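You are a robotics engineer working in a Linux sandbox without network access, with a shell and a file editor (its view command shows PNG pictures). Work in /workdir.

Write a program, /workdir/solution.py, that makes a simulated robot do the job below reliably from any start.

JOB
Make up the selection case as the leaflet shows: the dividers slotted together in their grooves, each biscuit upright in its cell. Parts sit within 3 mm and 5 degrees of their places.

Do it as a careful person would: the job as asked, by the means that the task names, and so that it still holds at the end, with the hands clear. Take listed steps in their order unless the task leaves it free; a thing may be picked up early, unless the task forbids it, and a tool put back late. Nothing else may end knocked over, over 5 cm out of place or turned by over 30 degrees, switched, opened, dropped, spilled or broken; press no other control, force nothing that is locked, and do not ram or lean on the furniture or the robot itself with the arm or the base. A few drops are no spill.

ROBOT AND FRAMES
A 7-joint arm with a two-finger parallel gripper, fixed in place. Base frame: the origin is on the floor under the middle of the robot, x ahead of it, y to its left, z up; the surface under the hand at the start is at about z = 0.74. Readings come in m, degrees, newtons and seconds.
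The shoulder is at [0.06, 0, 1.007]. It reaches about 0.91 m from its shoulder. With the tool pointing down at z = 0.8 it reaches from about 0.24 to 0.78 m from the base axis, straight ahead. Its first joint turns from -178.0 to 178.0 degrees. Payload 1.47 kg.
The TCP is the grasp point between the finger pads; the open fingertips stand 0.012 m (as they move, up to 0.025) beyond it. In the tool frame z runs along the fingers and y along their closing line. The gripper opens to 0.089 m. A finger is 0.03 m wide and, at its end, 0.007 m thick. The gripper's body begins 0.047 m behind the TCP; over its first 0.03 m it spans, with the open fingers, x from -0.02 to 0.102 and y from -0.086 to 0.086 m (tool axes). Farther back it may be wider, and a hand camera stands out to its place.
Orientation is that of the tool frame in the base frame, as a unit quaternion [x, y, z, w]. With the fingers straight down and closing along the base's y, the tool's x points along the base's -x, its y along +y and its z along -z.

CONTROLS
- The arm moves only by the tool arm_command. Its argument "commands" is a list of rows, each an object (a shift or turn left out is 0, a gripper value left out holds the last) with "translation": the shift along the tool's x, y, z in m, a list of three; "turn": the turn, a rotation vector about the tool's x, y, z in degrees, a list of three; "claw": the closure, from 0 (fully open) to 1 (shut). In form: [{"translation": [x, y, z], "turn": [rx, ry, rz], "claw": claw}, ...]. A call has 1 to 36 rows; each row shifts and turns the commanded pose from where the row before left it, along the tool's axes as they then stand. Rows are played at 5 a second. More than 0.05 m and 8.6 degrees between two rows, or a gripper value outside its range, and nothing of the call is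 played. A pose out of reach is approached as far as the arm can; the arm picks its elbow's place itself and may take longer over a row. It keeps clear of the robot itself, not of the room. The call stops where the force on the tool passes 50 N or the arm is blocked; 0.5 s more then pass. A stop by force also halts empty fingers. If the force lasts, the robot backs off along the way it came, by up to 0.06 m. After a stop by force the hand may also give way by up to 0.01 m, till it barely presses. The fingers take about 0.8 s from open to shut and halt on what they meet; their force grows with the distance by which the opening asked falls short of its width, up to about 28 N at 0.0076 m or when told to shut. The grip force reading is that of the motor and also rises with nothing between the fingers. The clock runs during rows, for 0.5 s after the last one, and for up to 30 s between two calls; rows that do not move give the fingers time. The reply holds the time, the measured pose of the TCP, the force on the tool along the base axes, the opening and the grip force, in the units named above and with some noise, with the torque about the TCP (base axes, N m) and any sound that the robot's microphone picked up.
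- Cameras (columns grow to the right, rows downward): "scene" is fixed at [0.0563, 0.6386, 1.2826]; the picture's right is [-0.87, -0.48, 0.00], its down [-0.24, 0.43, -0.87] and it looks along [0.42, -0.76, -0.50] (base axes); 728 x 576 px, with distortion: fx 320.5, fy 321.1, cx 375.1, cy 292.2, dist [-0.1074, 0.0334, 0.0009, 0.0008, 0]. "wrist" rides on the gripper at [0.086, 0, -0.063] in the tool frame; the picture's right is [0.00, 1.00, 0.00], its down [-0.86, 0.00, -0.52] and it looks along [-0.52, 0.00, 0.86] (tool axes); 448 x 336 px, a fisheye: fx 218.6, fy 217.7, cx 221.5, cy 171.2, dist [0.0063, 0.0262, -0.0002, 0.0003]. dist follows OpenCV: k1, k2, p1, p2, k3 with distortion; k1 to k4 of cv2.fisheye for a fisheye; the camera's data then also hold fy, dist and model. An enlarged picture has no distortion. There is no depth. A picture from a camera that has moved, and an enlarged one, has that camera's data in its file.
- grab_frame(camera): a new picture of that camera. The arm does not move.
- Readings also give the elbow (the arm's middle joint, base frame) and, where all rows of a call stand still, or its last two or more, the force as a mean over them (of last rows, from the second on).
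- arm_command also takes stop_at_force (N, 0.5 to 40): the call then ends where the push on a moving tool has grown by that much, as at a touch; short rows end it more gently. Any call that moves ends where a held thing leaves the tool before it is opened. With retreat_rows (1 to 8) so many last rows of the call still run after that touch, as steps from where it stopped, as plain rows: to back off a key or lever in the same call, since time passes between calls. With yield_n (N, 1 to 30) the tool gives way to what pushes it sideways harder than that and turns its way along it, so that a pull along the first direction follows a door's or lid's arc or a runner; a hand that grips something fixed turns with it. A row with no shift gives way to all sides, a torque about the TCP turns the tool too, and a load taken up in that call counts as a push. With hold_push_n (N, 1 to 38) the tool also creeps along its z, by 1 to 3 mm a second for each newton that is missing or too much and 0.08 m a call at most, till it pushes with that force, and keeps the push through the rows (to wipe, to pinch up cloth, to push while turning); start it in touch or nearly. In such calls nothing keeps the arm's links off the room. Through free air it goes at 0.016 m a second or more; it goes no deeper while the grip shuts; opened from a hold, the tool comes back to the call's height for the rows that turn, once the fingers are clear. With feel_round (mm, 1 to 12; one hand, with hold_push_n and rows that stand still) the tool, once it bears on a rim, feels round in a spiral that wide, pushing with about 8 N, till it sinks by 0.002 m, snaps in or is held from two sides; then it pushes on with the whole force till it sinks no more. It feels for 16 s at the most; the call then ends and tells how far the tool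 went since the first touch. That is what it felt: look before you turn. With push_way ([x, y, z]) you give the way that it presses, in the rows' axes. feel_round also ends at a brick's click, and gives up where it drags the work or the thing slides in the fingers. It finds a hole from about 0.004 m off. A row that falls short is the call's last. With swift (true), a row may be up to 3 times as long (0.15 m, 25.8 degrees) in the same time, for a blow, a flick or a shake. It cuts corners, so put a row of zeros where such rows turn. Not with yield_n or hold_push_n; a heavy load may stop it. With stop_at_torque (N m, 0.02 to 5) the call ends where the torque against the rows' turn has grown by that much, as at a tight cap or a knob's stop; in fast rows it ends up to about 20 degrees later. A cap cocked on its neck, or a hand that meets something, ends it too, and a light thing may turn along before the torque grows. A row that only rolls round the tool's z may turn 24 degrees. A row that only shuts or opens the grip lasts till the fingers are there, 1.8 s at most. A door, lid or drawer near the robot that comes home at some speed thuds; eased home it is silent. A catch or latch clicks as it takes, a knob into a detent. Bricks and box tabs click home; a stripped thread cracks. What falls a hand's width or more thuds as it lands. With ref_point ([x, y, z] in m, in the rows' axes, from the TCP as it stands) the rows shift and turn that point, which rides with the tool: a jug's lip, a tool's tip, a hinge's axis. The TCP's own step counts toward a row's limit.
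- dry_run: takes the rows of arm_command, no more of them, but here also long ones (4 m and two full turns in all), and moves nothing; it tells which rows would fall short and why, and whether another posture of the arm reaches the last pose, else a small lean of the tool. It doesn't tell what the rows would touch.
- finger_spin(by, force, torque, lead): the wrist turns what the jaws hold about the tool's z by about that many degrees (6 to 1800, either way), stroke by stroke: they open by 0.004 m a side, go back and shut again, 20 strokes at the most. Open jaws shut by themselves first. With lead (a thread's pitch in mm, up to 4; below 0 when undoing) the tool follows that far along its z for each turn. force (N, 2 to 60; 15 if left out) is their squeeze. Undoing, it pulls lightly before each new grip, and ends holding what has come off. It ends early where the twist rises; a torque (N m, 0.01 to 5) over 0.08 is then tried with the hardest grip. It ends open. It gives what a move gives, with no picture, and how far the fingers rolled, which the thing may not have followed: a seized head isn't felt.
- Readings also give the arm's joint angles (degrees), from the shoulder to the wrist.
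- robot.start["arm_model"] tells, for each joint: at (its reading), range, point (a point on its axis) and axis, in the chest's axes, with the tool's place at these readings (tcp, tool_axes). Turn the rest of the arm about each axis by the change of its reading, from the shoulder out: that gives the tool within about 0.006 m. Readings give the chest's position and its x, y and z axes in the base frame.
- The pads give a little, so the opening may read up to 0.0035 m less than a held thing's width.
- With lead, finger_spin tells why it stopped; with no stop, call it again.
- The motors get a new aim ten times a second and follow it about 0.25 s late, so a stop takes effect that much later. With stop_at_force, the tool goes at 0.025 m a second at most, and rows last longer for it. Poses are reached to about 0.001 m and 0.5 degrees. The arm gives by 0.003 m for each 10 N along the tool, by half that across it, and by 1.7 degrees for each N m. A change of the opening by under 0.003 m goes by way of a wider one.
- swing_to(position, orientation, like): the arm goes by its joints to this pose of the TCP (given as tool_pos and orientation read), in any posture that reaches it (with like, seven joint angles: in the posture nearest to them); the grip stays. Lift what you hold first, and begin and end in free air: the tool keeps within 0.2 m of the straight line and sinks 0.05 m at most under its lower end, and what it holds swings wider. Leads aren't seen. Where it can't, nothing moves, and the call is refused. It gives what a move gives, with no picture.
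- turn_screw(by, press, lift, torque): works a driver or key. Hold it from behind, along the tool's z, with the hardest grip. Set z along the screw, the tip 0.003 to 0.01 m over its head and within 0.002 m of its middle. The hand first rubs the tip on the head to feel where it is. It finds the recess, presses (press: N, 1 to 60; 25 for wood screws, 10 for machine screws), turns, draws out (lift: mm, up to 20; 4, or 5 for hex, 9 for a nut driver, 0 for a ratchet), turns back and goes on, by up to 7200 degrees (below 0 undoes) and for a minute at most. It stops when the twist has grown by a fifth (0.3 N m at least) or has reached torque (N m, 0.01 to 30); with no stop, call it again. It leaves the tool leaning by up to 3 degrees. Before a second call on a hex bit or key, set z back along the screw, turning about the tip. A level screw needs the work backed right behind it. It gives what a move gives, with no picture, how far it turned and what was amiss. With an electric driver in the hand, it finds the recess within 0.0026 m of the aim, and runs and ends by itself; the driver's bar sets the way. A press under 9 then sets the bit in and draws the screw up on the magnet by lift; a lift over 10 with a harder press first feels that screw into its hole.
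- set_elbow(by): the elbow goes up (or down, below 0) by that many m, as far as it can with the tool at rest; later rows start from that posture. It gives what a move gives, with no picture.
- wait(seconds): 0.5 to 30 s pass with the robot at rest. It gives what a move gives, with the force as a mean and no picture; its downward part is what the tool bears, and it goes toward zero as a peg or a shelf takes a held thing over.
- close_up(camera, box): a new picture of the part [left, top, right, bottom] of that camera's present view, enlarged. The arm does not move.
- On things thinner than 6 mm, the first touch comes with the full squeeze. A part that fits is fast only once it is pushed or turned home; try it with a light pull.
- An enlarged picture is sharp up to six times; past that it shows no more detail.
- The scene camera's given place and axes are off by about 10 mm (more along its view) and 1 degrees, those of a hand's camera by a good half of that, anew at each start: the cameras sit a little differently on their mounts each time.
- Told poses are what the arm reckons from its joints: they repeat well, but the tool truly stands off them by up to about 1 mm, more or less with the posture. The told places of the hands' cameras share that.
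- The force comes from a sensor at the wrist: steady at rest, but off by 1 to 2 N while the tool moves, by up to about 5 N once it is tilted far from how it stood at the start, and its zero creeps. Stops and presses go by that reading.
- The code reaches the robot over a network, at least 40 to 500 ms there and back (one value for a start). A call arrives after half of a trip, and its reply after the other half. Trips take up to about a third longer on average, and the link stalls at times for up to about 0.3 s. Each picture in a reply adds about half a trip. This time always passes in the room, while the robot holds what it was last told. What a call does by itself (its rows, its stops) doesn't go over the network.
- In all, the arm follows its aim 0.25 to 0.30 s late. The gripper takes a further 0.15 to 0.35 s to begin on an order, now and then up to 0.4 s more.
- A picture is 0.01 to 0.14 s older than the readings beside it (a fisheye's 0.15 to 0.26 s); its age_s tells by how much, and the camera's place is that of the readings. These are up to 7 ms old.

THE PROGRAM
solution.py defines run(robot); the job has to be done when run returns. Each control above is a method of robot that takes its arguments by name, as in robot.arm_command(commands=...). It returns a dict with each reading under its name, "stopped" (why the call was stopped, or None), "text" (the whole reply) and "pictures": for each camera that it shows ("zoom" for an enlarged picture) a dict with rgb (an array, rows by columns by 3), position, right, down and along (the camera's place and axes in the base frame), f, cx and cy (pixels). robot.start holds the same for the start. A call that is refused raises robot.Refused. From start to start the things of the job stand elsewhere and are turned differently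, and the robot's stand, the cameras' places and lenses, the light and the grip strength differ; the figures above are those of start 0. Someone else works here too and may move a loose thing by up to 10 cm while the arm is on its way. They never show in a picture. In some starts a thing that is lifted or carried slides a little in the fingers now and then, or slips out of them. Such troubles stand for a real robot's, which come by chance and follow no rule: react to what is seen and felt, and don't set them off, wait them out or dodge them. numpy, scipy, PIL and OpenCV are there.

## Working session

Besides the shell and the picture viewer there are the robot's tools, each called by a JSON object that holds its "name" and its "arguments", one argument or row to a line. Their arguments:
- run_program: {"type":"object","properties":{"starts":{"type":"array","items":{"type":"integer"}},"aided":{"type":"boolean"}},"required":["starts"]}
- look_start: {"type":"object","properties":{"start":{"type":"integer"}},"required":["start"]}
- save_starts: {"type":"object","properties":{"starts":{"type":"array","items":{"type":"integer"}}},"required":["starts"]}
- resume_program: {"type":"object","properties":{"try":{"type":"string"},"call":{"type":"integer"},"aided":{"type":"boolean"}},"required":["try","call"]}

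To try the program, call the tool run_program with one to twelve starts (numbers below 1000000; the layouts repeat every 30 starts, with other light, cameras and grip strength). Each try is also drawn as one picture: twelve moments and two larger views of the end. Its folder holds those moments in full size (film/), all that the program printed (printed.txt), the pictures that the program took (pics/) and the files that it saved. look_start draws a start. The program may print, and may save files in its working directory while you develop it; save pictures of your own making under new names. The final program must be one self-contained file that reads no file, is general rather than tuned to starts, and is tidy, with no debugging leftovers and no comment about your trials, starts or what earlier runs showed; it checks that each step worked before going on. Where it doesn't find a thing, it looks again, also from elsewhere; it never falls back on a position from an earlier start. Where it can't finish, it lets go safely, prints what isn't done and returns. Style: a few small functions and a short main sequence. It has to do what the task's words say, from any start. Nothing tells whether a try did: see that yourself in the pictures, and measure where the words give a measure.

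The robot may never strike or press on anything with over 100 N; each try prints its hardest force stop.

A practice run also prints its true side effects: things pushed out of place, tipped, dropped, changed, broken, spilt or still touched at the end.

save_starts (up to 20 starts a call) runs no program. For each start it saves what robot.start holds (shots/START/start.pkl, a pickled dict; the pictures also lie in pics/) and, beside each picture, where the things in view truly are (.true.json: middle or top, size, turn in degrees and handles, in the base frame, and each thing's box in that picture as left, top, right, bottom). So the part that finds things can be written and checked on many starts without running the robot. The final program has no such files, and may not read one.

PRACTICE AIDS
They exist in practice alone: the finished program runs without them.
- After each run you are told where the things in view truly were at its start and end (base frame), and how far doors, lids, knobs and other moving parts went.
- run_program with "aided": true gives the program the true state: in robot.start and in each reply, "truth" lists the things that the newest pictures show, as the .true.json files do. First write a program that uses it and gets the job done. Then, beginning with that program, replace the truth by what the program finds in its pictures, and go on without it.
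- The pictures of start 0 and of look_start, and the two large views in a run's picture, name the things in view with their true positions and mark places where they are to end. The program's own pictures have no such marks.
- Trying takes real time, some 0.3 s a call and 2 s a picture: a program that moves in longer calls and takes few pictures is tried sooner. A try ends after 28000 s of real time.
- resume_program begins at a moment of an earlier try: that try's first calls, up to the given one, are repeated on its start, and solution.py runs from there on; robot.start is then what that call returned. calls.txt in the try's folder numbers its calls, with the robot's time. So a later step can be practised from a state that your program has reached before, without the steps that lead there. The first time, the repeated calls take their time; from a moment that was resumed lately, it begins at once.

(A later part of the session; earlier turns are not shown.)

```bash
cd /workdir && cat p2_see.py
```

```text
def top_view(views, points):
    """The colours at the points, each from the nearest view that shows it, and NaN where none does."""
    distance = np.array([np.where(view.shows(points), apart(points, view.eye), np.inf) for view in views])
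    rgb = np.full(points.shape, np.nan, np.float32)
    for view, own in zip(views, (distance == distance.min(0)) & np.isfinite(distance)):
        rgb[own] = view.colours(points[own])
    return rgb


# ---------------------------------------------------------------- finding and measuring things

STANDING, FALLEN = ('cream', 'black'), ('fallen cream', 'fallen black')
DIVIDERS = STANDING + FALLEN
HEMMED_BY = {'cream': 'black', 'fallen cream': 'cream', 'fallen black': 'black'}
# for each biscuit the height and the radius of its topping, and the range of hues that it shows
TOPPINGS = {'lemon': (0.026, 0.018, 40, 68), 'jam': (0.027, 0.0125, -7, 5), 'chocolate': (0.0245, 0.016, 3, 22),
            'pistachio': (0.0233, 0.019, 72, 88), 'gem': (0.0223, 0.0162, -65, -8)}
DOUGH, WOOD = (15, 50), (22, 35)
# a biscuit that lies on its side or upside down is known by the hues of its paper cup
TUMBLED = {'tumbled lemon': (42, 56), 'tumbled jam': (-7, 8), 'tumbled chocolate': (7, 27),
           'tumbled pistachio': (86, 104), 'tumbled gem': (-65, -8)}
# for each kind a mix of red, green and blue that is higher inside its outline than outside
TONES = {'case': (0.7, 0.0, -0.7), 'leaflet': (1.0, 0.0, -0.4), 'cream': (-1.0, 1.8, -0.35), 'black': (-1.2, 0.0, 0.7),
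         'lemon': (0.2, 0.4, -0.35), 'jam': (0.15, -0.65, 0.4), 'chocolate': (-0.8, -0.6, 1.15),
         'pistachio': (-0.3, 0.8, -0.3), 'gem': (0.4, -1.0, 0.6),
         'fallen cream': (-1.0, 1.8, -0.35), 'fallen black': (-1.2, 0.0, 0.7)}
# from close by a black divider can gleam brighter than what is round it, so hue counts for more there
SHEEN = (-0.3, -0.3, 0.8)
# for the rough search: its step, how far inside and outside the outline it looks, and its step of yaw
SEARCHES = {'case': (0.004, 0.004, 0.006, 3), 'leaflet': (0.004, 0.005, 0.008, 1.5),
            **dict.fromkeys(STANDING, (0.002, 0.002, 0.008, 2)), **dict.fromkeys(FALLEN, (0.003, 0.005, 0.006, 2)),
            **dict.fromkeys(TOPPINGS, (0.0015, 0.004, 0.002, 360))}


def rectangle(length, width, yaw, counts):
    """Points along the ends and sides of a level rectangle about the origin, and their outward normals."""
    points, normals = [], []
    for side in range(4):
        out, half, count = bearing(yaw + 90 * side), np.roll([length, width], side) / 2, counts[side % 2]
        along = (np.arange(count) - (count - 1) / 2) * 2 * (half[1] - 0.001) / count
        points.append(half[0] * out + np.outer(along, np.cross(Z, out)))
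        normals.append(np.tile(out, (count, 1)))
    return np.concatenate(points), np.concatenate(normals)


def outline(kind, yaw):
    """The level edge by which a thing is known, with its foot at the origin: points and outward normals."""
    if kind in TOPPINGS:
        height, radius = TOPPINGS[kind][:2]
        normals = bearing(np.arange(0, 360, 5))
        return radius * normals + height * Z, normals
    if kind == 'leaflet':
        along = np.linspace(-LEAFLET_HALF, LEAFLET_HALF, 211)
        return np.outer(along, bearing(yaw + 90)), np.tile(-bearing(yaw), (len(along), 1))
    if kind == 'case':
        points, normals = rectangle(2 * CASE_HALF, 2 * CASE_HALF, yaw, (24, 24))
        return points + CASE_HEIGHT * Z, normals
    width, height = (DIVIDER_HEIGHT, DIVIDER_THICK) if kind in FALLEN else (DIVIDER_THICK, DIVIDER_HEIGHT)
    points, normals = rectangle(DIVIDER_LENGTH - 0.002, width, yaw, (9, 45))
    return points + height * Z, normals


def top_of(kind):
    return outline(kind, 0)[0][0, 2] * Z


def tone(kind, rgb):
    return np.sqrt(rgb + 10) @ np.float32(TONES[kind])


def soften(step):
    return step / (1 + np.abs(step))


def match_map(windows, inner, outer):
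    """For each window of a map of tones, how evenly the tone falls from its inner to its outer pixels."""
    total = squares = 0
    for a, b in zip(inner, outer):
        step = cv2.patchNaNs(soften(windows[..., a[0], a[1]] - windows[..., b[0], b[1]]))
        total, squares = total + step / len(inner), squares + step * step / len(inner)
    return total - 0.6 * np.sqrt(np.abs(squares - total ** 2))


def candidates(kind, views, middle, span):
    """The places within the span (x, y, yaw) of the middle that look most like this kind, with their scores."""
    step, inside, outside, turn = SEARCHES[kind]
    edge = outline(kind, 0)[0]
    margin = int((np.linalg.norm(edge[:, :2], axis=1).max() + outside) / step) + 1
    counts = (np.array(span[:2]) / step).astype(int) + margin
    plane = middle[:3] + grid(*(step * np.arange(-count, count + 1) for count in counts), edge[:1, 2])[:, :, 0]
    tones = cv2.GaussianBlur(tone(kind, top_view(views, plane)), (3, 3), 0)
    windows = np.lib.stride_tricks.sliding_window_view(tones, (2 * margin + 1,) * 2)
    plane = plane[margin:-margin, margin:-margin]
    best, best_yaw = np.zeros((2, *plane.shape[:2]))
    for yaw in middle[3] + turn * np.arange(-(span[2] // turn), span[2] // turn + 1):
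        points, normals = (part[::3, :2] / step for part in outline(kind, yaw))
        inner, outer = (np.rint(points + gap * normals).astype(int) + margin for gap in (-inside, outside))
        score = match_map(windows, inner, outer)
        best_yaw[score > best] = yaw
        best = np.maximum(best, score)
    while best.max() > 0.1:
        peak = np.unravel_index(best.argmax(), best.shape)
        place = np.r_[plane[peak][:2], middle[2], best_yaw[peak]]
        yield Thing(kind, place, best[peak])
        best[(np.abs(relative(plane, place)) < [0.025 if kind in TOPPINGS else 0.15, 0.025]).all(-1)] = 0


def contrast(kind, view, points, gaps):
    """How much more like this kind the view looks a gap inside of the points than a gap outside."""
    step = np.sqrt(view.colours(points - gaps) + 10) - np.sqrt(view.colours(points + gaps) + 10)
    return soften(step @ TONES[kind] + (step @ SHEEN + 0.6 * np.abs(step[..., 1]) if 'black' in kind else 0))


def refine(kind, place, views, freedom, edges=None, reach=14):
    """Moves the place (along, across, round: as far as each is free) to where its outline, or the edges that face
    the given ways, fit best."""
    moves = np.r_[np.c_[sides(place[3]), [0, 0]], [[0, 0, 0, 500]]]
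    rough = [(0.001, 0.0007, reach)] if kind in DIVIDERS else [(0.002, 0.002, 4), (0.0012, 0.0007, 3)]
    for gap, step, count in rough + [(0.0008, 0.0002, 3)]:
        steps, scores = step * np.arange(-count, count + 1), []
        changes = grid(*(steps if free else [0] for free in freedom)).reshape(-1, 3) @ moves
        turns = Rotation.from_euler('z', -changes[:, 3:], degrees=True).as_matrix()
        for view in views:
            points, normals = outline(kind, place[3])
            if kind == 'case':  # the foot of a wall that faces the camera shows too
                facing = ((view.eye - place[:3] - points) * normals).sum(1) > 0
                points, normals = np.r_[points, points[facing] * [1, 1, 0]], np.r_[normals, normals[facing]]
            used = view.shows(place[:3] + points) & (edges is None or np.inner(normals, edges).max(1) > 0.5)
            moved = points[used] @ turns + (place + changes)[:, None, :3]
            scores.append(contrast(kind, view, moved, gap * normals[used] @ turns))
        scores = np.concatenate(scores, 1)
        if scores.shape[1] < 5:
            return Thing(kind, place, 0.0)
        best = scores.mean(1).argmax()
        place = place + changes[best]
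    return Thing(kind, place, scores[best].mean() - 0.6 * scores[best].std())


def measure(kind, guess, views):
    """The case or a biscuit within a few millimetres of the guess."""
    return refine(kind, guess, views, (1, 1, kind == 'case'))


def toward(place, eye):
    """The level unit vectors along and across the place that point to the eye's side of it."""
    return sides(place[3]) * np.sign(relative(eye, place))[:, None]


def slide_to_end(kind, place, width, view):
    """A divider, moved lengthwise till its nearer end is at the edge where the strip stops standing out."""
    along, across = toward(place, view.eye)
    spans = np.arange(0.04, 0.135, 0.001)
    line = place[:3] + top_of(kind) + np.outer(spans, along)
    ridge = np.array([[contrast(kind, view, line + side * width / 2, side * gap) for gap in (0.0007, 0.0012, 0.002)]
                      for side in (across, -across)]).max(1).mean(0)
    fit = np.cumsum(ridge - 0.45 * np.median(ridge[:30])) + 5 * contrast(kind, view, line, 0.0015 * along)
    return refine(kind, shifted(place, (spans[fit.argmax()] - DIVIDER_LENGTH / 2) * along), [view], (1, 0, 0), [along])


def measure_standing(kind, guess, view):
    """A divider on its edge, from above. Shadows can pass for a black one, so it has to show more clearly."""
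    across = sides(guess[3])[1]
    flanks = refine(kind, guess, [view], (0, 1, 1), [across, -across])
    end = slide_to_end(kind, flanks.place, DIVIDER_THICK, view)
    return end._replace(score=min(1.5 * end.score, flanks.score) - 0.1 * (kind == 'black'))


def face_marks(place, view):
    """How much more the left half of a fallen divider's face looks notched than its right, and how streaky it is."""
    steps = np.arange(-160, 161) * 0.0005
    points = place[:3] + DIVIDER_THICK * Z + grid(steps, np.linspace(0.009, -0.009, 7)) @ sides(place[3])
    face = np.sqrt(view.colours(points) + 10)
    halves = np.array([face[:, :3], face[:, 4:]]).mean(2)
    cuts = ((halves[:, 8:-8] - halves[:, :-16]) * (halves[:, 8:-8] - halves[:, 16:])).sum(-1)
    left, right = sum(np.sqrt(cuts[:, np.abs(steps[8:-8] - notch) < 0.005].max(1, initial=0))
                      for notch in (-PITCH / 2, PITCH / 2))
    return left - right, np.median(np.abs(np.diff(face[..., 1], 2)).max(1))


def measure_fallen(kind, guess, view):
    """A divider on its face, with the edge that belongs on top to the left of its yaw. Its width tells its height."""
    across = sides(guess[3])[1]
    guess = refine(kind, guess, [view], (0, 1, 1), [across, -across]).place
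    left, right = (refine(kind, guess, [view], (0, 1, 1), [edge], reach=6) for edge in (across, -across))
    place, width = (left.place + right.place) / 2, DIVIDER_HEIGHT + (left.place - right.place)[:3] @ across
    ray = view.eye - place[:3] - top_of(kind)
    rise = np.clip(ray[2] * (1 - DIVIDER_HEIGHT / width), TABLE - place[2], TABLE + 0.035 - place[2])
    end = slide_to_end(kind, shifted(place, rise * (Z + ray @ across / ray[2] * across)), DIVIDER_HEIGHT, view)
    notched, streaky = face_marks(end.place, view)
    score = min(1.5 * end.score, min(left.score, right.score) + 0.18, 0.13 * abs(notched), 0.7 - 0.6 * streaky) - 0.1
    return Thing(kind, end.place + [0, 0, 0, 180 * ((notched > 0) != (kind == 'fallen cream'))], score)


def locate(kind, guess, view):
    """The thing near the guess in a close view, taken to stand at the guess's height."""
    rough = candidates(kind, [view], guess, (0.03, 0.03, 0) if kind in TOPPINGS else (0.008, 0.016, 6))
    starts = [thing.place for thing in itertools.islice(rough, 1)]
    if kind in TOPPINGS:
        return measure(kind, starts[0], [view]) if starts else Thing(kind, guess, 0.0)
    measure_divider = measure_fallen if kind in FALLEN else measure_standing
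    return max((measure_divider(kind, start, view) for start in [guess, *starts]), key=lambda thing: thing.score)


def sight(kind, guess, view):
    """The thing near the guess in a view from above; a biscuit may stand low or up on something."""
    if kind not in TOPPINGS:
        return locate(kind, guess, view)
    found = [locate(kind, np.r_[guess[:2], foot, 0], view) for foot in (guess[2], TABLE + 0.015, TABLE + CASE_HEIGHT)]
    return max((thing for thing in found if has_topping(kind, thing.place, [view])),
               key=lambda thing: thing.score, default=Thing(kind, guess, 0.0))


def triangulate(thing, above, aside):
    """A thing that was sighted from above, at the height where the line of sight of a second view meets that one."""
    kind, place, _ = thing
    far = -toward(place, aside.eye)[1]
    if kind in STANDING:
        other = refine(kind, shifted(place, 0.003 * far), [aside], (0, 1, 1), [far])
    else:
        other = locate(kind, place, aside)
    rays = np.array([above.eye - place[:3], aside.eye - other.place[:3]]) - top_of(kind)
    first, second = rays / rays[:, 2:]
    way = far if kind in STANDING else first - second
    rise = np.clip((other.place - place)[:3] @ way / ((first - second) @ way), TABLE - place[2], 0.035)
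    thing = locate(kind, shifted(place, rise * (Z if kind in STANDING else first)), above)
    return thing._replace(score=min(thing.score, other.score + 0.08 * (kind in TOPPINGS)))


def chroma(rgb):
    """Colours as complex numbers: the size is the saturation and the angle the hue, which glare leaves alone."""
    rgb = np.nan_to_num(rgb)
    return rgb @ np.exp(2j * np.pi * np.arange(3) / 3) / (rgb.max(-1) + 1)


def topping(kind, place, views, share):
    """The colours on this share of the radius of a biscuit's top."""
    height, radius = TOPPINGS[kind][:2]
    disc = np.multiply.outer(np.linspace(0.2, share, 4) * radius, bearing(np.arange(0, 360, 20)))
    return chroma(top_view(views, place[:3] + disc + height * Z))


def hue_within(colours, low, high):
    return (np.abs(np.angle(colours, deg=True) - (low + high) / 2) < (high - low) / 2) & (np.abs(colours) > 0.06)


def has_topping(kind, place, views):
    return hue_within(topping(kind, place, views, 0.6).mean(), *TOPPINGS[kind][2:])


def is_genuine(thing, above, aside):
    """Tells a black divider from a shadow by its dark flank, and a biscuit's top from its paper cup by the dough
    under it or, on a macaron, by its even hue."""
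    kind, place, score = thing
    if kind in STANDING:
        face = grid(np.linspace(-0.08, 0.08, 33), [0.002], [0.012, 0.016, 0.02]) @ [*toward(place, aside.eye), Z]
        shade = np.median(aside.colours(place[:3] + face)[..., 1]) / np.median(aside.rgb[..., 1])
        return kind == 'cream' or shade < 0.42
    if kind == 'pistachio':
        return hue_within(topping(kind, place, [above], 0.85), *TOPPINGS[kind][2:]).mean() > 0.75
    x, y, _ = aside.eye - place[:3]
    front = 0.019 * bearing(np.degrees(np.arctan2(y, x)) + np.arange(-30, 31, 3))
    flank = chroma(aside.colours(place[:3] + front + np.multiply.outer(np.linspace(0.019, 0.024, 6), [Z]))).mean()
    if kind == 'lemon':  # its dough is redder or paler than its icing, and its cup is not
        change = flank / topping(kind, place, [aside], 0.6).mean()
        return score > 0.27 and np.angle(change, deg=True) + 15 * abs(change) < 16
    return hue_within(flank, *DOUGH)


def pleat_yaw(points, ripple):
    """The way that the pleats of a paper cup run, from the ripple of brightness at these points."""
    yaws = np.arange(0, 180, 5)
    waves = np.multiply.outer(2j * np.pi / np.linspace(0.0038, 0.0053, 6), bearing(yaws + 90))
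    return yaws[np.abs(np.exp(waves @ points.T) @ ripple).max(0).argmax()]


def cups(kind, views, middle, span, case):
    """Patches of the colour and size of a tumbled biscuit's paper cup. The yaw is that of its axis."""
    plane = middle[:3] + grid(*(np.arange(-half, half, 0.001) for half in span[:2]), [0.025])[:, :, 0]
    rgb = np.nan_to_num(top_view(views, plane))
    colours, ripple = chroma(cv2.blur(rgb, (3, 3))), ndimage.gaussian_laplace(np.log(rgb.sum(-1) + 10), 0.8)
    wooden = hue_within(colours, *WOOD) & (np.abs(relative(plane, case)).max(-1) < CASE_HALF + 0.003)
    alike = ndimage.binary_fill_holes(ndimage.binary_closing(hue_within(colours, *TUMBLED[kind]) & ~wooden))
    labels, count = ndimage.label(ndimage.binary_opening(alike, iterations=4))
    for patch in (labels == label + 1 for label in range(count)):
        narrow, broad = np.sqrt(np.linalg.eigvalsh(np.cov(plane[patch, :2].T)))
        if narrow > 0.0032 and 0.007 < broad < 0.015 and hue_within(colours[patch].mean(), *TUMBLED[kind]):
            core = ndimage.binary_erosion(patch, iterations=3)
            yield Thing(kind, np.r_[plane[patch, :2].mean(0), middle[2], pleat_yaw(plane[core], ripple[core])], 0.25)


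def search(kind, views, case):
    """Places on the table that look like this kind. Dividers may lie high, so each view is searched alone."""
    middle = shifted(BENCH_MIDDLE, 0.002 * Z)
    if kind in TUMBLED:
        found = [cups(kind, views, middle, BENCH_SPAN, case)]
    elif kind in TOPPINGS:
        found = [candidates(kind, views, middle, BENCH_SPAN)]
    else:
        found = [candidates(kind, [view], np.r_[middle[0], view.eye[1], RACK_FLOOR, 0], (0.3, 0.15, 90))
                 for view in views]
    return [thing for things in found for thing in itertools.islice(things, 40)]


def coincide(thing, place):
    """Whether the thing is roughly at this place."""
    if thing.kind not in DIVIDERS:
        return np.abs(relative(thing.place, place)).max() < (PITCH / 2 if thing.kind in TUMBLED else 0.018)
    parallel = abs(wrap(thing.place[3] - place[3], 180)) < 7
    return parallel and (np.abs(relative(thing.place, place)) < [0.07, 0.017]).all()


def grain_yaw(case, views):
    """The case's yaw, turned so that it runs with the grain of its floor, as its labelled wall does."""
    steps = np.linspace(-0.06, 0.06, 61)
    floor = case[:3] + 0.006 * Z + grid(steps, steps) @ sides(case[3])
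    nearest = min(views, key=lambda view: apart(view.eye, case))
    shade = np.log(nearest.colours(floor)[..., 1] + 10)
    stripes = [shade.mean(axis) for axis in (0, 1)]
    ripple = [np.abs(ndimage.gaussian_filter1d(line, 2, order=2))[5:-5].mean() for line in stripes]
    return case[3] + 90 * np.argmax(ripple)


def rim_sightings(view, case, reach):
    """Points of the case's rim (along, across), the pixels where that edge shows, and its normals there."""
    points, normals = outline('case', case[3])
    points += case[:3]
    steps, step = np.linspace(-reach, reach, 41, retstep=True)
    rgb = view.colours(points[:, None] + steps[:, None] * normals[:, None])
    fall = ndimage.gaussian_filter1d(rgb[..., 2] - rgb[..., 0], max(1, 0.0006 / step), order=1, mode='nearest') / step
    clear = view.shows(points) & (fall.max(1) > 3000) & (((view.eye - points) * normals).sum(1) < 0)
    points, normals, found = points[clear], normals[clear], steps[fall.argmax(1)][clear]
    along = view.pixels(points + 0.001 * np.cross(Z, normals)) - view.pixels(points)
    across = along[:, ::-1] * [1, -1] / np.linalg.norm(along, axis=1, keepdims=True)
    return relative(points, case), view.pixels(points + found[:, None] * normals), across


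def calibrate(views, case):
    """How the camera sits on its mount and where the case is, from the case's rim in several views."""
    def errors(state, sightings):
        middle = np.r_[state[:2], TABLE + CASE_HEIGHT]
        for view, (rim, pixels, across) in zip(views, sightings):
            view.remount(state[3:])
            yield ((view.pixels(middle + rim @ sides(state[2])) - pixels) * across).sum(1)

    state = np.r_[case[[0, 1, 3]], np.zeros(6)]
    for reach in (0.02, 0.008, 0.004, 0.003):
        sightings = [rim_sightings(view, np.r_[state[:2], TABLE, state[2]], reach) for view in views]
        state = least_squares(lambda guess: np.concatenate([*errors(guess, sightings), 30 * guess[3:]]), state,
                              loss='soft_l1', f_scale=0.3, x_scale='jac').x
    return state[3:], np.r_[state[:2], TABLE, state[2]]
```

```bash
cd /workdir && cat p1_core.py; cat ed.py; cat build.py; cat inj_bis.py inj_drop.py inj_case.py
```

```text
"""Makes up the selection case: two cream dividers, two black ones across them, then nine biscuits.

A hand pose is (x, y, z, heading, lean, roll): the TCP, the bearing of the camera's side of the hand, the
tilt of the fingers toward that bearing and their tilt across it. The place of a thing is (x, y, z, yaw),
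with z at its foot. Lengths are in metres, angles in degrees.
"""
import contextlib
import itertools
from collections import namedtuple

import cv2
import numpy as np
from scipy import ndimage
from scipy.optimize import least_squares
from scipy.spatial.transform import Rotation

TABLE = 0.74
CASE_HALF, CASE_HEIGHT, CASE_FLOOR, PITCH = 0.1, 0.03, TABLE + 0.006, 0.062
DIVIDER_LENGTH, DIVIDER_THICK, DIVIDER_HEIGHT, RACK_FLOOR = 0.189, 0.004, 0.024, TABLE + 0.008
LEAFLET_HALF, LEAFLET_HEIGHT, LEAFLET_SLANT = 0.21, 0.265, 27
BISCUIT_RADIUS, BISCUIT_HEIGHT = 0.0205, 0.027
BENCH_MIDDLE, BENCH_SPAN = np.array([0.6, 0.1, TABLE, 0.0]), (0.38, 0.54, 0)
OPEN, TRAVEL_HEIGHT, RAKING_LEAN, FORBIDDEN, SEEN = 0.089, 0.825, 40, 1000, 0.16
SHOULDER, CAMERA_ON_HAND = np.array([0.06, 0.0, 1.007]), np.array([0.086, 0.0, -0.063])
REST, EASY_JOINTS = np.array([0.5, -0.1, 1.02, 90, 0, 0]), [-12, 0, 0, 105, 0, 70, -102]
FINGERS_DOWN = np.diag([1.0, -1.0, -1.0])
Z = np.array([0.0, 0.0, 1.0])

# The leaflet's steps. Places are in cells from the middle of the case, along its labelled wall and across it.
Part = namedtuple('Part', 'kind along across turn foot', defaults=[0, CASE_FLOOR])
PARTS = [Part('cream', 0, 0.5), Part('cream', 0, -0.5), Part('black', 0.5, 0, 90), Part('black', -0.5, 0, 90),
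         Part('lemon', 0, 0), Part('jam', -1, 0), Part('jam', 1, 0), Part('chocolate', 0, 1), Part('chocolate', 0, -1),
         Part('pistachio', -1, 1), Part('pistachio', 1, -1), Part('gem', 1, 1), Part('gem', -1, -1)]
CASE_WALLS = [wall for out in (-1.55, -1.4, 1.4, 1.55) for wall in (Part('black', 0, out), Part('black', out, 0, 90))]
Thing = namedtuple('Thing', 'kind place score')


class Trouble(Exception):
    """A step did not go as it should."""


class OutOfReach(Trouble):
    """No pose of the hand gets to a place."""


class EmptyHanded(Trouble):
    """The fingers shut on nothing."""


class Missing(Trouble):
    """A part is nowhere to be seen."""


# ---------------------------------------------------------------- geometry

def wrap(angle, period=360):
    return (angle + period / 2) % period - period / 2


def bearing(angle):
    """The level unit vector at this angle from the base's x."""
    angle = np.radians(angle)
    return np.stack([np.cos(angle), np.sin(angle), np.zeros_like(angle)], -1)


def apart(a, b):
    return np.hypot(a[..., 0] - b[..., 0], a[..., 1] - b[..., 1])


def sides(yaw):
    """The level unit vectors along this yaw and across it."""
    return bearing(yaw + np.array([0, 90]))


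def relative(points, place):
    """The points' level offsets from the place, along its yaw and across it."""
    return (points[..., :3] - place[:3]) @ sides(place[3]).T


def grid(*ranges):
    return np.stack(np.meshgrid(*ranges, indexing='ij'), -1).astype(float)


def axes(pose):
    """The tool's axes, as columns, for one hand pose or many."""
    angles = np.asarray(pose)[..., [3, 5, 4]] * [1, 1, -1]
    return Rotation.from_euler('ZXY', angles, degrees=True).as_matrix() @ FINGERS_DOWN


def shifted(pose, shift):
    return np.concatenate([pose[..., :3] + shift, pose[..., 3:]], -1)


def fingertip(opening):
    """How far the fingertips stand beyond the TCP; they swing on links."""
    return np.sqrt(0.055 ** 2 - (opening / 2 - 0.009) ** 2) - 0.03


# ---------------------------------------------------------------- pictures

class View:
    """A picture of the wrist camera, read at points of the room."""

    def __init__(self, picture, pose, opening, mount, tint):
        self.picture, self.pose, self.opening = picture, pose, opening
        self.rgb = np.minimum(picture['rgb'] / tint, 255 / tint.max()).astype(np.float32)
        self.rgb += 3 * np.maximum(self.rgb.min(-1, keepdims=True) - 230 / tint.max(), 0)  # what burns out is brighter
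        self.remount(mount)

    def remount(self, mount):
        """Corrects the told camera by a shift and a turn in its own axes."""
        told = np.stack([self.picture[key] for key in ('right', 'down', 'along')], 1)
        self.eye = self.pose[:3] + axes(self.pose) @ CAMERA_ON_HAND + told @ mount[:3]
        self.axes = told @ Rotation.from_rotvec(mount[3:]).as_matrix()

    def pixels(self, points):
        rays = (points - self.eye) @ self.axes
        off_axis = np.hypot(rays[..., :1], rays[..., 1:2]) + 1e-12
        angle = np.arctan2(off_axis, rays[..., 2:])
        flat = rays[..., :2] / off_axis * angle * np.polyval([*self.picture['dist'][::-1], 1], angle ** 2)
        return flat * [self.picture['f'], self.picture['fy']] + [self.picture['cx'], self.picture['cy']]

    def colours(self, points):
        where = np.moveaxis(self.pixels(points), -1, 0)[::-1]
        return np.stack([ndimage.map_coordinates(self.rgb[..., k], where, order=1, mode='nearest')
                         for k in range(3)], -1)

    def shows(self, points):
        """Which of the points are in the picture and not behind the hand."""
        half = np.array(self.rgb.shape[1::-1]) / 2
        offset = self.pixels(points) - half
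        shown = (np.abs(offset) < half - 3).all(-1) & (np.linalg.norm(offset, axis=-1) < 1.04 * half[0])
        tool = axes(self.pose)
        eye, rays = (self.eye - self.pose[:3]) @ tool, (points - self.eye) @ tool
        slope = rays / np.maximum(-rays[..., :1], 1e-6)
        shown &= eye[2] + slope[..., 2] * (eye[0] - 0.04) > -0.044
        for face in (0.016, 0.008, 0.0, -0.008, -0.016):
            hit = eye + slope * (eye[0] - face)
            up, out = fingertip(self.opening) - hit[..., 2], np.abs(hit[..., 1]) - self.opening / 2
            shown &= (up < -0.003) | (out < -0.003) | (out > np.interp(up, [0, 0.03, 0.06], [0.01, 0.02, 0.06]))
        return shown
def sub(f,a,b):
    s=open(f).read(); assert s.count(a)>=1,(f,a); open(f,'w').write(s.replace(a,b,1))
def between(f,a,b,new):
    s=open(f).read(); i=s.index(a); j=s.index(b,i) if b else len(s); open(f,'w').write(s[:i]+new+s[j:])
import sys
s=''.join(open(f).read() for f in ('p1_core.py','p2_see.py','p3_plan.py','p4_job.py'))
if sys.argv[1:]!=['final']: s+=open('p9_log.py').read().replace('#INJECT',''.join(open(f).read() for f in sys.argv[1:]))
open('solution.py','w').write(s); compile(s,'solution.py','exec'); print(s.count('\n'),'lines')
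_DROP=TOPPINGS; _SEED=1; _ROWS=(5,15); _G['n']=0
_hook(_g,"approach",after=lambda r,*a:r and r.kind in TUMBLED and _w("  top_to_left CUP",len(_G['log'])-1,_err(r)))
_hook(_g,"is_occupied",after=lambda r,*a:_w("PRINT FELT:",'felt%d'%r))
_hook(_g,'install',before=lambda *a,**k:_G.update(n=0))
def _count(*a):
    _G['n']+=1
    if _G['n']>12: raise RuntimeError('too many attempts')
_hook(_g,'find',before=_count)
_rng=None; _play=Arm.play; _G['drop']=None; _G['dropped']=set()
def _after_grip(r,arm,opening):
    global _rng
    _rng=_rng or np.random.default_rng(int(arm.robot.start['pictures']['wrist']['rgb'].sum())+_SEED)
    p=_G.get('part')
    if _G['tag'].endswith('/pick') and arm.holding and p not in _G['dropped'] and p.kind in _DROP:
        _G['dropped'].add(p); _G['drop']=int(_rng.integers(*_ROWS))
_hook(Arm,'grip',after=_after_grip)
def _play2(arm,rows,**o):
    k=_G['drop']
    if k is None: return _play(arm,rows,**o)
    if k>=len(rows)-2 and _G['tag'].endswith('/pick'):
        _G['drop']=k-(len(rows)-2); return _play(arm,rows,**o)
    k=min(k,len(rows)-1); _G['drop']=None; rows=[dict(r) for r in rows[:k+3]]; rows[k]['claw']=1-(arm.opening+0.007)/OPEN
    _play(arm,rows+[{},{}]); _play(arm,[{'claw':1-arm.asked/OPEN}]); arm.look()
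    t=_true(_G['part'].kind,arm.pose); _w('DROPPED',k,t and ((relative(np.array(t['centre']),_G['bench'].case)*1e3).round(),t['tilt'],round((t['centre'][2]-.746)*1e3)))
    raise Trouble('injected drop')
Arm.play=_play2
_rng=None; _G['dropped']=set(); _carry=carry; _SEED=0; _G['n']=0
_hook(_g,"approach",after=lambda r,*a:r and r.kind in TUMBLED and _w("  top_to_left CUP",len(_G['log'])-1,_err(r)))
_hook(_g,"is_occupied",after=lambda r,*a:_w("PRINT FELT:",'felt%d'%r))
_hook(_g,'install',before=lambda *a,**k:_G.update(n=0))
def _count(*a):
    _G['n']+=1
    if _G['n']>11: raise RuntimeError('too many attempts')
_hook(_g,'find',before=_count)
def carry(arm,bench,part,thing,grasp,opening):
    global _rng,_which
    if not _rng:
        _rng=np.random.default_rng(int(arm.robot.start['pictures']['wrist']['rgb'].sum())+_SEED); _which=[PARTS[4+i] for i in _rng.choice(9,3,replace=False)]
    if part not in _which or part in _G['dropped']: return _carry(arm,bench,part,thing,grasp,opening)
    _G['dropped'].add(part); g=bench.goal(part)
    a,b=viewpoints(bench.choose(landings(thing,grasp,g),opening,g),'case'); u=_rng.uniform(0.45,0.8); way=bearing(_rng.uniform(0,360))
    pose=shifted(b,(_rng.uniform(0.012,0.05)*way+_rng.uniform(0,0.02)*Z))
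    bench.travel(pose if bench.can_work(pose[None],0.05)[0] else a+u*(b-a))
    arm.play([{'claw':1-(arm.opening+0.008)/OPEN},{},{},{}]); arm.play([{'claw':1-arm.asked/OPEN}]); p0=arm.pose; bench.look_from(a); bench.travel(p0)
    t=_true(part.kind,p0); _w('PRINT DROPPED',part.kind,t and ((relative(np.array(t['centre']),g)*1e3).round(),t['tilt'],round((t['centre'][2]-.746)*1e3)))
    raise Trouble('injected')
```

```bash
cd /workdir && cat p9_log.py; cat rep2.py; cat t_im.py; grep -n "DROPPED" runs/060_start535/trace.txt | tail -9
```

```text
# ================= development only =================
import pickle as _pk, traceback as _tb, time as _time
np.set_printoptions(suppress=True, linewidth=220, precision=4)
_N={'selection case':'case','cream divider':'cream','black divider':'black','lemon round':'lemon','jam drop':'jam','chocolate cup':'chocolate','pistachio macaron':'pistachio','iced gem':'gem'}
_f=open('trace.txt','w'); _G={'truth':[],'log':[],'t':0,'tag':''}; _print=print
def _w(*a): _print('%6.1f'%_G['t'],*a,file=_f,flush=True)
def print(*a): _w('PRINT',*a)
def _true(kind,p):
    T=[t for t in _G['truth'] if _N.get(t['name'])==kind.split()[-1]]
    return min(T,key=lambda t:np.hypot(*(np.array(t['centre'][:2])-p[:2]))) if T else None
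def _err(th):
    t=_true(th.kind,th.place); s='%s %s s%.2f'%(th.kind,th.place,th.score)
    if t: s+=' err %s dyaw %.1f tilt %s'%(((th.place[:3]-np.r_[t['centre'][:2],t['foot_top_z'][0]])*1e3).round(1),wrap(th.place[3]-t['yaw'],180)*(th.kind not in TOPPINGS),t['tilt'])
    return s
def _hook(owner,name,before=None,after=None):
    get=(lambda:owner[name]) if isinstance(owner,dict) else (lambda:getattr(owner,name))
    try: fn=get()
    except (KeyError,AttributeError): return
    def g(*a,**k):
        if before: before(*a,**k)
        old=_G['tag']; _G['tag']=old+'/'+name
        try: r=fn(*a,**k)
        finally: _G['tag']=old
        if after: after(r,*a,**k)
        return r
    owner.__setitem__(name,g) if isinstance(owner,dict) else setattr(owner,name,g)
class _Robot:
    def __init__(s,r): s.r=r; s.start=r.start; s.Refused=r.Refused
    def __getattr__(s,n):
        def g(**k):
            r=getattr(s.r,n)(**k); _G['t']=r.get('time_s',_G['t'])
            if r.get('truth') and n=='grab_frame': _G['truth']=r['truth']
            if 'short' in r['text']: _w('SHORT',r['text'][:300],r['joint angles'])
            if 'thud' in r['text'] or 'click' in r['text']: _w('SOUND',r['text'][-120:])
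            if r.get('stopped') and 'as was asked' not in r['stopped']: _w('STOP',r['stopped'][:80],r['tool_pos'],r['gripper_width'])
            return r
        return g
def _looked(v,arm):
    _G['log'].append(dict(v.picture,rgb=cv2.imencode('.png',v.picture['rgb'])[1],tag=_G['tag'],part=tuple(_G.get('part',())),pose=v.pose,width=v.opening,mount=arm.mount,tint=arm.tint,truth=_G['truth'],time=_G['t'],joints=arm.reading['joint angles']))
_g=globals()
_hook(Arm,'look',after=_looked)
_hook(Bench,'__init__',after=lambda r,b,a:_G.update(bench=b,arm=a))
_hook(Arm,'lower',after=lambda r,a,p,**k:_w('   lower',((a.pose-p)[:3]*1e3).round(1),a.reading['joint angles'] if p[4]>50 else a.reading['ft_force']))
_hook(Bench,'scan',before=lambda *a:_w('scan'))
_hook(Bench,'list_loose',after=lambda r,b,*a:_w('loose',' '.join('%s(%.2f,%.2f)%.2f'%(t.kind[:3]+t.kind[4:7]*(' ' in t.kind),*t.place[:2],t.score) for t in b.loose)))
_hook(Bench,'free_spot',after=lambda r,*a:_w('  spot',r))
_hook(_g,'calibrate',after=lambda r,*a:_w('cal',r))
_hook(_g,'measure',after=lambda r,*a,**k:'sight' in _G['tag'] or 'triang' in _G['tag'] or _w('  measure',len(_G['log'])-1,_G['tag'].split('/')[-1],_err(r)))
_hook(_g,'sight',after=lambda r,*a,**k:_w('  sight',len(_G['log'])-1,_err(r)))
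_hook(_g,'triangulate',after=lambda r,*a,**k:_w('  tri',len(_G['log'])-1,_err(r)))
_hook(Arm,'unwind',before=lambda a:_w('UNWIND',a.pose.round(2),a.reading['joint angles']),after=lambda r,a:a.strained and _w('PRINT REFUSED SWING'))
_hook(_g,'stand_in',after=lambda r,a,p:_w('   stood',((a.pose-p)[:3]*1e3).round(1)))
_hook(_g,'install',before=lambda a,b,p,**k:(_G.update(part=p),_w('INSTALL',tuple(p))))
_hook(_g,'pick',after=lambda r,a,*x,**k:_w('  picked',r,a.opening,a.reading['grasp_force']))
_hook(_g,'sits_at',after=lambda r,t,g,tol:apart(t.place,g)<0.03 and _w('  SITS',r,t.kind,(np.r_[relative(t.place,g),t.place[2]-g[2]]*1e3).round(1),'s%.2f'%t.score))
_hook(_g,'approach',after=lambda r,*a:r and r.kind in FALLEN and _w('  top_to_left',r.place,round(r.score,2),{k:v for k,v in (_true(r.kind,r.place) or {}).items() if k in('tilt','foot_top_z')}))
for _n in ('set_down','look_over','drag_clear','drag','rescue'): _hook(_g,_n,before=lambda *a,_n=_n,**k:_w('  '+_n.upper()))
#INJECT
_run=run
def run(robot):
    try:
        _run(_Robot(robot)); _G['arm'].look(); b=_G['bench']; C=_true('case',b.case)
        if C:
            b.case=np.r_[C['centre'][:2],TABLE,b.case[3]+wrap(C['yaw']-b.case[3],180)]; o=[]
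            for p in PARTS:
                g=b.goal(p); t=_true(p.kind,g); o.append((np.linalg.norm(np.r_[t['centre'][:2],t['foot_top_z'][0]]-g[:3])*1e3,t['tilt']) if t else (999,0))
            _w('END',np.array(o)[:,0].round(1),'tilt',np.array(o)[:,1].max(),'cpu',round(_time.process_time()))
    except Exception: _w('CRASH',_tb.format_exc())
    finally: _pk.dump(_G['log'],open('log.pkl','wb'))
import sys,glob,re
for f in sorted(glob.glob(f'runs/{sys.argv[1]}*/trace.txt'),key=lambda f:int(re.search(r'start(\d+)',f)[1])):
    o=f.split('/')[1]; line=''
    for l in open(f):
        if 'INSTALL' in l or 'END' in l:
            if len(line.split())>int(sys.argv[2]): o+='\n  '+line
            line=l[:6].strip().split('.')[0]+re.sub(r"[ ']",'',l[14:]).split(',0,0.746')[0].strip()
        elif 'DROPPED' in l: line+=' D'+re.sub(r'array|[ ()]+',' ',l.split('DROPPED')[1].split(None,1)[1]).strip().replace(' ','')
        elif 'CUP' in l: line+=' cup'+l.split('tilt')[-1].strip()[:3].strip('.')
        elif ' picked' in l: line+=' P%.0f'%(float(l.split()[-2])*1e3)
        elif 'PRINT' in l and 'injected' not in l: line+=' !'+l.split(':')[-1].strip().replace(' ','_').replace('the_','')[:14]
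        elif 'SITS' in l and 'LOOK' not in line: line+=' ok' if 'True' in l else ' off'
        elif 'LOOK_OVER' in l: line+=' LOOK'
        elif l.strip().endswith('scan'): line+=' s'
        if 'END' in l or 'CRASH' in l or 'Not done' in l or 'Stopped' in l: o+='\n '+l.strip()[:150]
    print(o)
from dev import *
ims=[]
for a in sys.argv[1:]:
    r,idx=a.split(':'); L=logs(r)[r]
    for i in idx.split(','):
        p=min(L,key=lambda p:abs(p['time']-float(i[1:]))) if i[0]=='t' else L[int(i)]
        im=bgr(p); cv2.putText(im,'%s %d t%d'%(r[-2:],p['i'],p['time']),(5,20),0,0.6,(0,0,255),2); ims.append(im)
while len(ims)%3: ims.append(ims[0]*0)
cv2.imwrite('/tmp/a.png',np.vstack([np.hstack(ims[i:i+3]) for i in range(0,len(ims),3)]))
67: 195.6 DROPPED 10 (array([-6., -4.]), 82, 19)
105: 335.9 DROPPED 7 (array([-129.,    1.]), 16, 12)
148: 492.8 DROPPED 8 (array([-16., -14.]), 34, 38)
216: 807.4 DROPPED 11 (array([71., 62.]), 0, 13)
267:1007.6 DROPPED 6 (array([-51., -63.]), 82, 19)
```

```bash
cd /workdir && sed -n 148,200p runs/060_start535/trace.txt | cut -c1-200; cat dev.py; python3 t_im.py 060_start535:t492,t520,t525
```

```text
 492.8 DROPPED 8 (array([-16., -14.]), 34, 38)
 492.8 PRINT jam biscuit for place (1, 0): injected drop
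 492.8 scan
 504.1   measure 76 scan case [  0.5594   0.1544   0.74   -10.5   ] s0.26 err [ 1.4 -0.6  0. ] dyaw 89.5 tilt 0
 504.1 loose cho(0.62,-0.03)0.49 cho(0.52,-0.10)0.48 cho(0.48,0.14)0.28 pis(0.66,-0.17)0.54 pis(0.38,-0.11)0.49 gem(0.67,-0.10)0.53 gem(0.82,-0.09)0.49 tumled(0.52,-0.10)0.25 tumled(0.62,-0.03)0.25 tu
 504.1 scan
 520.9   measure 80 scan case [ 0.559   0.1549  0.74   -9.9   ] s0.23 err [ 1.  -0.1  0. ] dyaw -89.9 tilt 0
 520.9 loose jam(0.58,0.14)0.64 cho(0.62,-0.03)0.53 cho(0.52,-0.10)0.43 pis(0.66,-0.17)0.49 pis(0.38,-0.11)0.47 gem(0.67,-0.10)0.51 gem(0.82,-0.09)0.49 tumled(0.52,-0.10)0.25 tumled(0.62,-0.03)0.25 tu
 533.5   sight 81 jam [0.5748 0.1277 0.742  0.    ] s0.24 err [  4.8  -9.3 -16. ] dyaw 0.0 tilt 34
 537.4   measure 82 approach case [ 0.5589  0.1552  0.74   79.55  ] s0.44 err [0.9 0.2 0. ] dyaw -0.5 tilt 0
 537.4   tri 82 jam [0.575  0.1273 0.74   0.    ] s0.15 err [  5.   -9.7 -18. ] dyaw 0.0 tilt 34
 541.4   sight 83 jam [0.5707 0.1305 0.755  0.    ] s0.27 err [ 0.7 -6.5 -3. ] dyaw 0.0 tilt 34
 545.3   measure 84 approach case [ 0.5591  0.1552  0.74   79.35  ] s0.36 err [1.1 0.2 0. ] dyaw -0.7 tilt 0
 545.3   tri 84 jam [0.5753 0.1349 0.7766 0.    ] s0.13 err [ 5.3 -2.1 18.6] dyaw 0.0 tilt 34
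 549.3   sight 85 jam [0.5759 0.1272 0.755  0.    ] s0.20 err [ 5.9 -9.8 -3. ] dyaw 0.0 tilt 34
 553.3   measure 86 approach case [ 0.5591  0.1554  0.74   79.55  ] s0.42 err [1.1 0.4 0. ] dyaw -0.5 tilt 0
 553.3   tri 86 jam [0.5504 0.1175 0.79   0.    ] s-0.02 err [ 3.4 23.5 44. ] dyaw 0.0 tilt 0
 553.3 scan
 564.3   measure 90 scan case [  0.559   0.156   0.74  -10.35 ] s0.24 err [1. 1. 0.] dyaw 89.7 tilt 0
 564.3 loose jam(0.58,0.13)0.59 cho(0.62,-0.03)0.54 cho(0.52,-0.10)0.49 cho(0.47,0.14)0.11 pis(0.66,-0.17)0.49 pis(0.38,-0.11)0.48 gem(0.67,-0.10)0.50 gem(0.82,-0.09)0.48 tumled(0.52,-0.10)0.25 tumled
 575.3   sight 91 jam [0.5744 0.1274 0.742  0.    ] s0.23 err [  4.4  -9.6 -16. ] dyaw 0.0 tilt 34
 579.3   measure 92 approach case [ 0.5591  0.1553  0.74   79.65  ] s0.47 err [1.1 0.3 0. ] dyaw -0.3 tilt 0
 579.3   tri 92 jam [0.5744 0.127  0.74   0.    ] s0.24 err [  4.4 -10.  -18. ] dyaw 0.0 tilt 34
 585.7    lower [0.4 0.2 8.8] [2.2, 0.0, 0.4]
 589.9    lower [ 0.2 -0.4  8.7] [2.6, -0.6, 1.1]
 593.7    lower [0.2 0.2 9.4] [1.9, 0.3, 0.2]
 596.3 STOP stopped in row 1: the held thing left the tool; the commanded pose is now the me [0.5576, 0.1561, 0.7979] 0.0293
 597.9 PRINT jam biscuit for place (1, 0): stopped in row 1: the held thing left the tool; the commanded pose is now the measured one
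 597.9 scan
 613.0   measure 96 scan case [  0.5455   0.1597   0.74   -10.35  ] s0.26 err [ 1.5 -0.3  0. ] dyaw 89.7 tilt 0
 613.0 loose jam(0.57,0.15)0.14 cho(0.62,-0.03)0.47 cho(0.52,-0.10)0.47 cho(0.47,0.20)0.24 pis(0.66,-0.17)0.54 pis(0.38,-0.11)0.49 gem(0.67,-0.10)0.51 gem(0.82,-0.09)0.50 tumled(0.52,-0.10)0.25 tumled
 625.4   sight 97 jam [0.5558 0.1518 0.742  0.    ] s0.06 err [ -8.2   7.8 -10. ] dyaw -0.0 tilt 131
 625.4 scan
 638.0   measure 101 scan case [  0.5453   0.1596   0.74   -10.    ] s0.22 err [ 1.3 -0.4  0. ] dyaw -90.0 tilt 0
 640.7 UNWIND [ 0.5  -0.05  1.03 89.99 14.87 -0.08] [-104.0, 32.0, 106.0, 112.6, -16.3, 76.4, -81.9]
 643.9 loose jam(0.56,0.16)0.16 cho(0.62,-0.03)0.49 cho(0.52,-0.10)0.43 pis(0.38,-0.11)0.51 pis(0.66,-0.17)0.47 gem(0.67,-0.10)0.51 gem(0.82,-0.09)0.47 tumled(0.52,-0.10)0.25 tumled(0.62,-0.03)0.25 tu
 654.6   sight 102 jam [0.5575 0.1527 0.755  0.    ] s0.05 err [-6.5  8.7  3. ] dyaw -0.0 tilt 131
 654.6 scan
 667.2   measure 106 scan case [  0.545    0.1603   0.74   -10.15  ] s0.25 err [1.  0.3 0. ] dyaw 89.8 tilt 0
 667.2 loose jam(0.56,0.15)0.13 cho(0.62,-0.03)0.52 cho(0.52,-0.10)0.45 pis(0.66,-0.17)0.48 pis(0.38,-0.11)0.46 gem(0.67,-0.10)0.50 gem(0.82,-0.09)0.48 tumled(0.52,-0.10)0.25 tumled(0.62,-0.03)0.25 tu
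 682.4   sight 107 jam [ 0.5951  0.0883  0.746  79.85  ] s0.00 err [ 61.1 -10.7   0. ] dyaw -0.0 tilt 0
 691.6    lower [0.  0.2 2.3] [0.1, 0.8, 0.5]
 693.1 PRINT FELT: felt0
 697.5   sight 108 jam [ 0.4949  0.2323  0.746  79.85  ] s0.00 err [-69.1  88.3  -6. ] dyaw 0.0 tilt 131
 706.5    lower [0.4 0.5 2.2] [0.1, 0.5, 0.2]
 708.0 PRINT FELT: felt0
 711.8   sight 109 jam [ 0.6169  0.2104  0.746  79.85  ] s0.00 err [52.9 66.4 -6. ] dyaw 0.0 tilt 131
 721.2    lower [ 0.2 -0.1  2.2] [0.2, 0.7, 0.3]
 722.7 PRINT FELT: felt0
 726.3   sight 110 jam [ 0.473   0.1102  0.746  79.85  ] s0.00 err [-61.   11.2   0. ] dyaw -0.0 tilt 0
 735.2    lower [ 0.2 -0.1  2.3] [0.5, 0.9, 0.3]
 736.7 PRINT FELT: felt0
 740.7   sight 111 jam [ 0.606   0.1494  0.746  79.85  ] s0.00 err [42.   5.4 -6. ] dyaw 0.0 tilt 131
import pickle,numpy as np,cv2,sys,time
from mont import mont
np.set_printoptions(suppress=True, linewidth=220, precision=2)
for f in ('p1_core.py','p2_see.py','p3_plan.py'):
    try: exec(compile(open(f).read(),f,'exec'))
    except FileNotFoundError: pass
def data():
    F=pickle.load(open('fish.pkl','rb')); M=pickle.load(open('mounts.pkl','rb'))
    for r in F:
        for p in F[r]: p['mount'],p['tint']=M[r]; p['run']=r[9:]
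    return F
def V(p,cal=True): return View(p,p['pose'],p['width'],p['mount']*cal,p['tint'])
def place(t): return np.r_[t['centre'][:2],t['foot_top_z'][0],t['yaw']]
def true(p,name,near=None):
    near=p['pose'] if near is None else near
    return min((place(t) for t in p['truth'] if t['name']==name),key=lambda q:apart(q,near))
N={'selection case':'case','cream divider':'cream','black divider':'black','lemon round':'lemon','jam drop':'jam','chocolate cup':'chocolate','pistachio macaron':'pistachio','iced gem':'gem'}
def logs(*pre):
    import glob
    from lib import load
    out={}
    for q in pre:
        for d in sorted(glob.glob(f'runs/{q}*')):
            r=d[5:]; out[r]=load(r)
            for i,p in enumerate(out[r]): p['mount'],p['tint']=out[r][-1]['mount'],out[r][-1]['tint']; p['run']=r; p['i']=i
    return out
def truths(p,kind): return [place(t) for t in p['truth'] if N.get(t['name'])==kind]
def scans(L):
    S=[p for p in L if p['tag'].endswith('scan')]; return [S[i:i+4] for i in range(0,len(S)-3,4)]
def bgr(p): return p['rgb'][...,::-1].copy()
def crop(p,c,R=30,k=3,pts=()):
    v=V(p); c=v.pixels(c).round().astype(int)
    im=cv2.resize(cv2.getRectSubPix(bgr(p),(2*R+1,2*R+1),(float(c[0]),float(c[1]))),None,fx=k,fy=k,interpolation=cv2.INTER_CUBIC)
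    for q in (v.pixels(pts) if len(pts) else ()): cv2.circle(im,tuple(((q-c+R+0.5)*k-0.5).round().astype(int)),1,(255,0,0),-1)
    return im
def pics(run,width=OPEN):
    """The wrist pictures of a run without a log, as log entries."""
    import glob,json
    out=[]; C=np.array([[0,1,0],[-0.857,0,-0.515],[-0.515,0,0.857]]).T
    for f in sorted(glob.glob(f'runs/{run}/pics/*wrist.png'),key=lambda f:int(f.split('/')[-1].split('_')[0]))[1:]:
        p=json.load(open(f[:-3]+'json')); p['rgb']=cv2.imread(f)[...,::-1].copy()
        T=Rotation.from_matrix(np.stack([p[k] for k in ('right','down','along')],1)@C.T)
        h,r,pi=(T*Rotation.from_matrix(FINGERS_DOWN)).as_euler('ZXY',degrees=True)
        p.update(pose=np.r_[p['position']-T.apply(CAMERA_ON_HAND),h,-pi,r],width=width,mount=np.zeros(6),tint=np.ones(3)); out.append(p)
    rgb=np.concatenate([p['rgb'][20:200,60:330].reshape(-1,3) for p in out[:4]])+1.0
    for p in out: p['tint']=np.median(rgb/rgb[:,1:2],axis=0)
    return out
```

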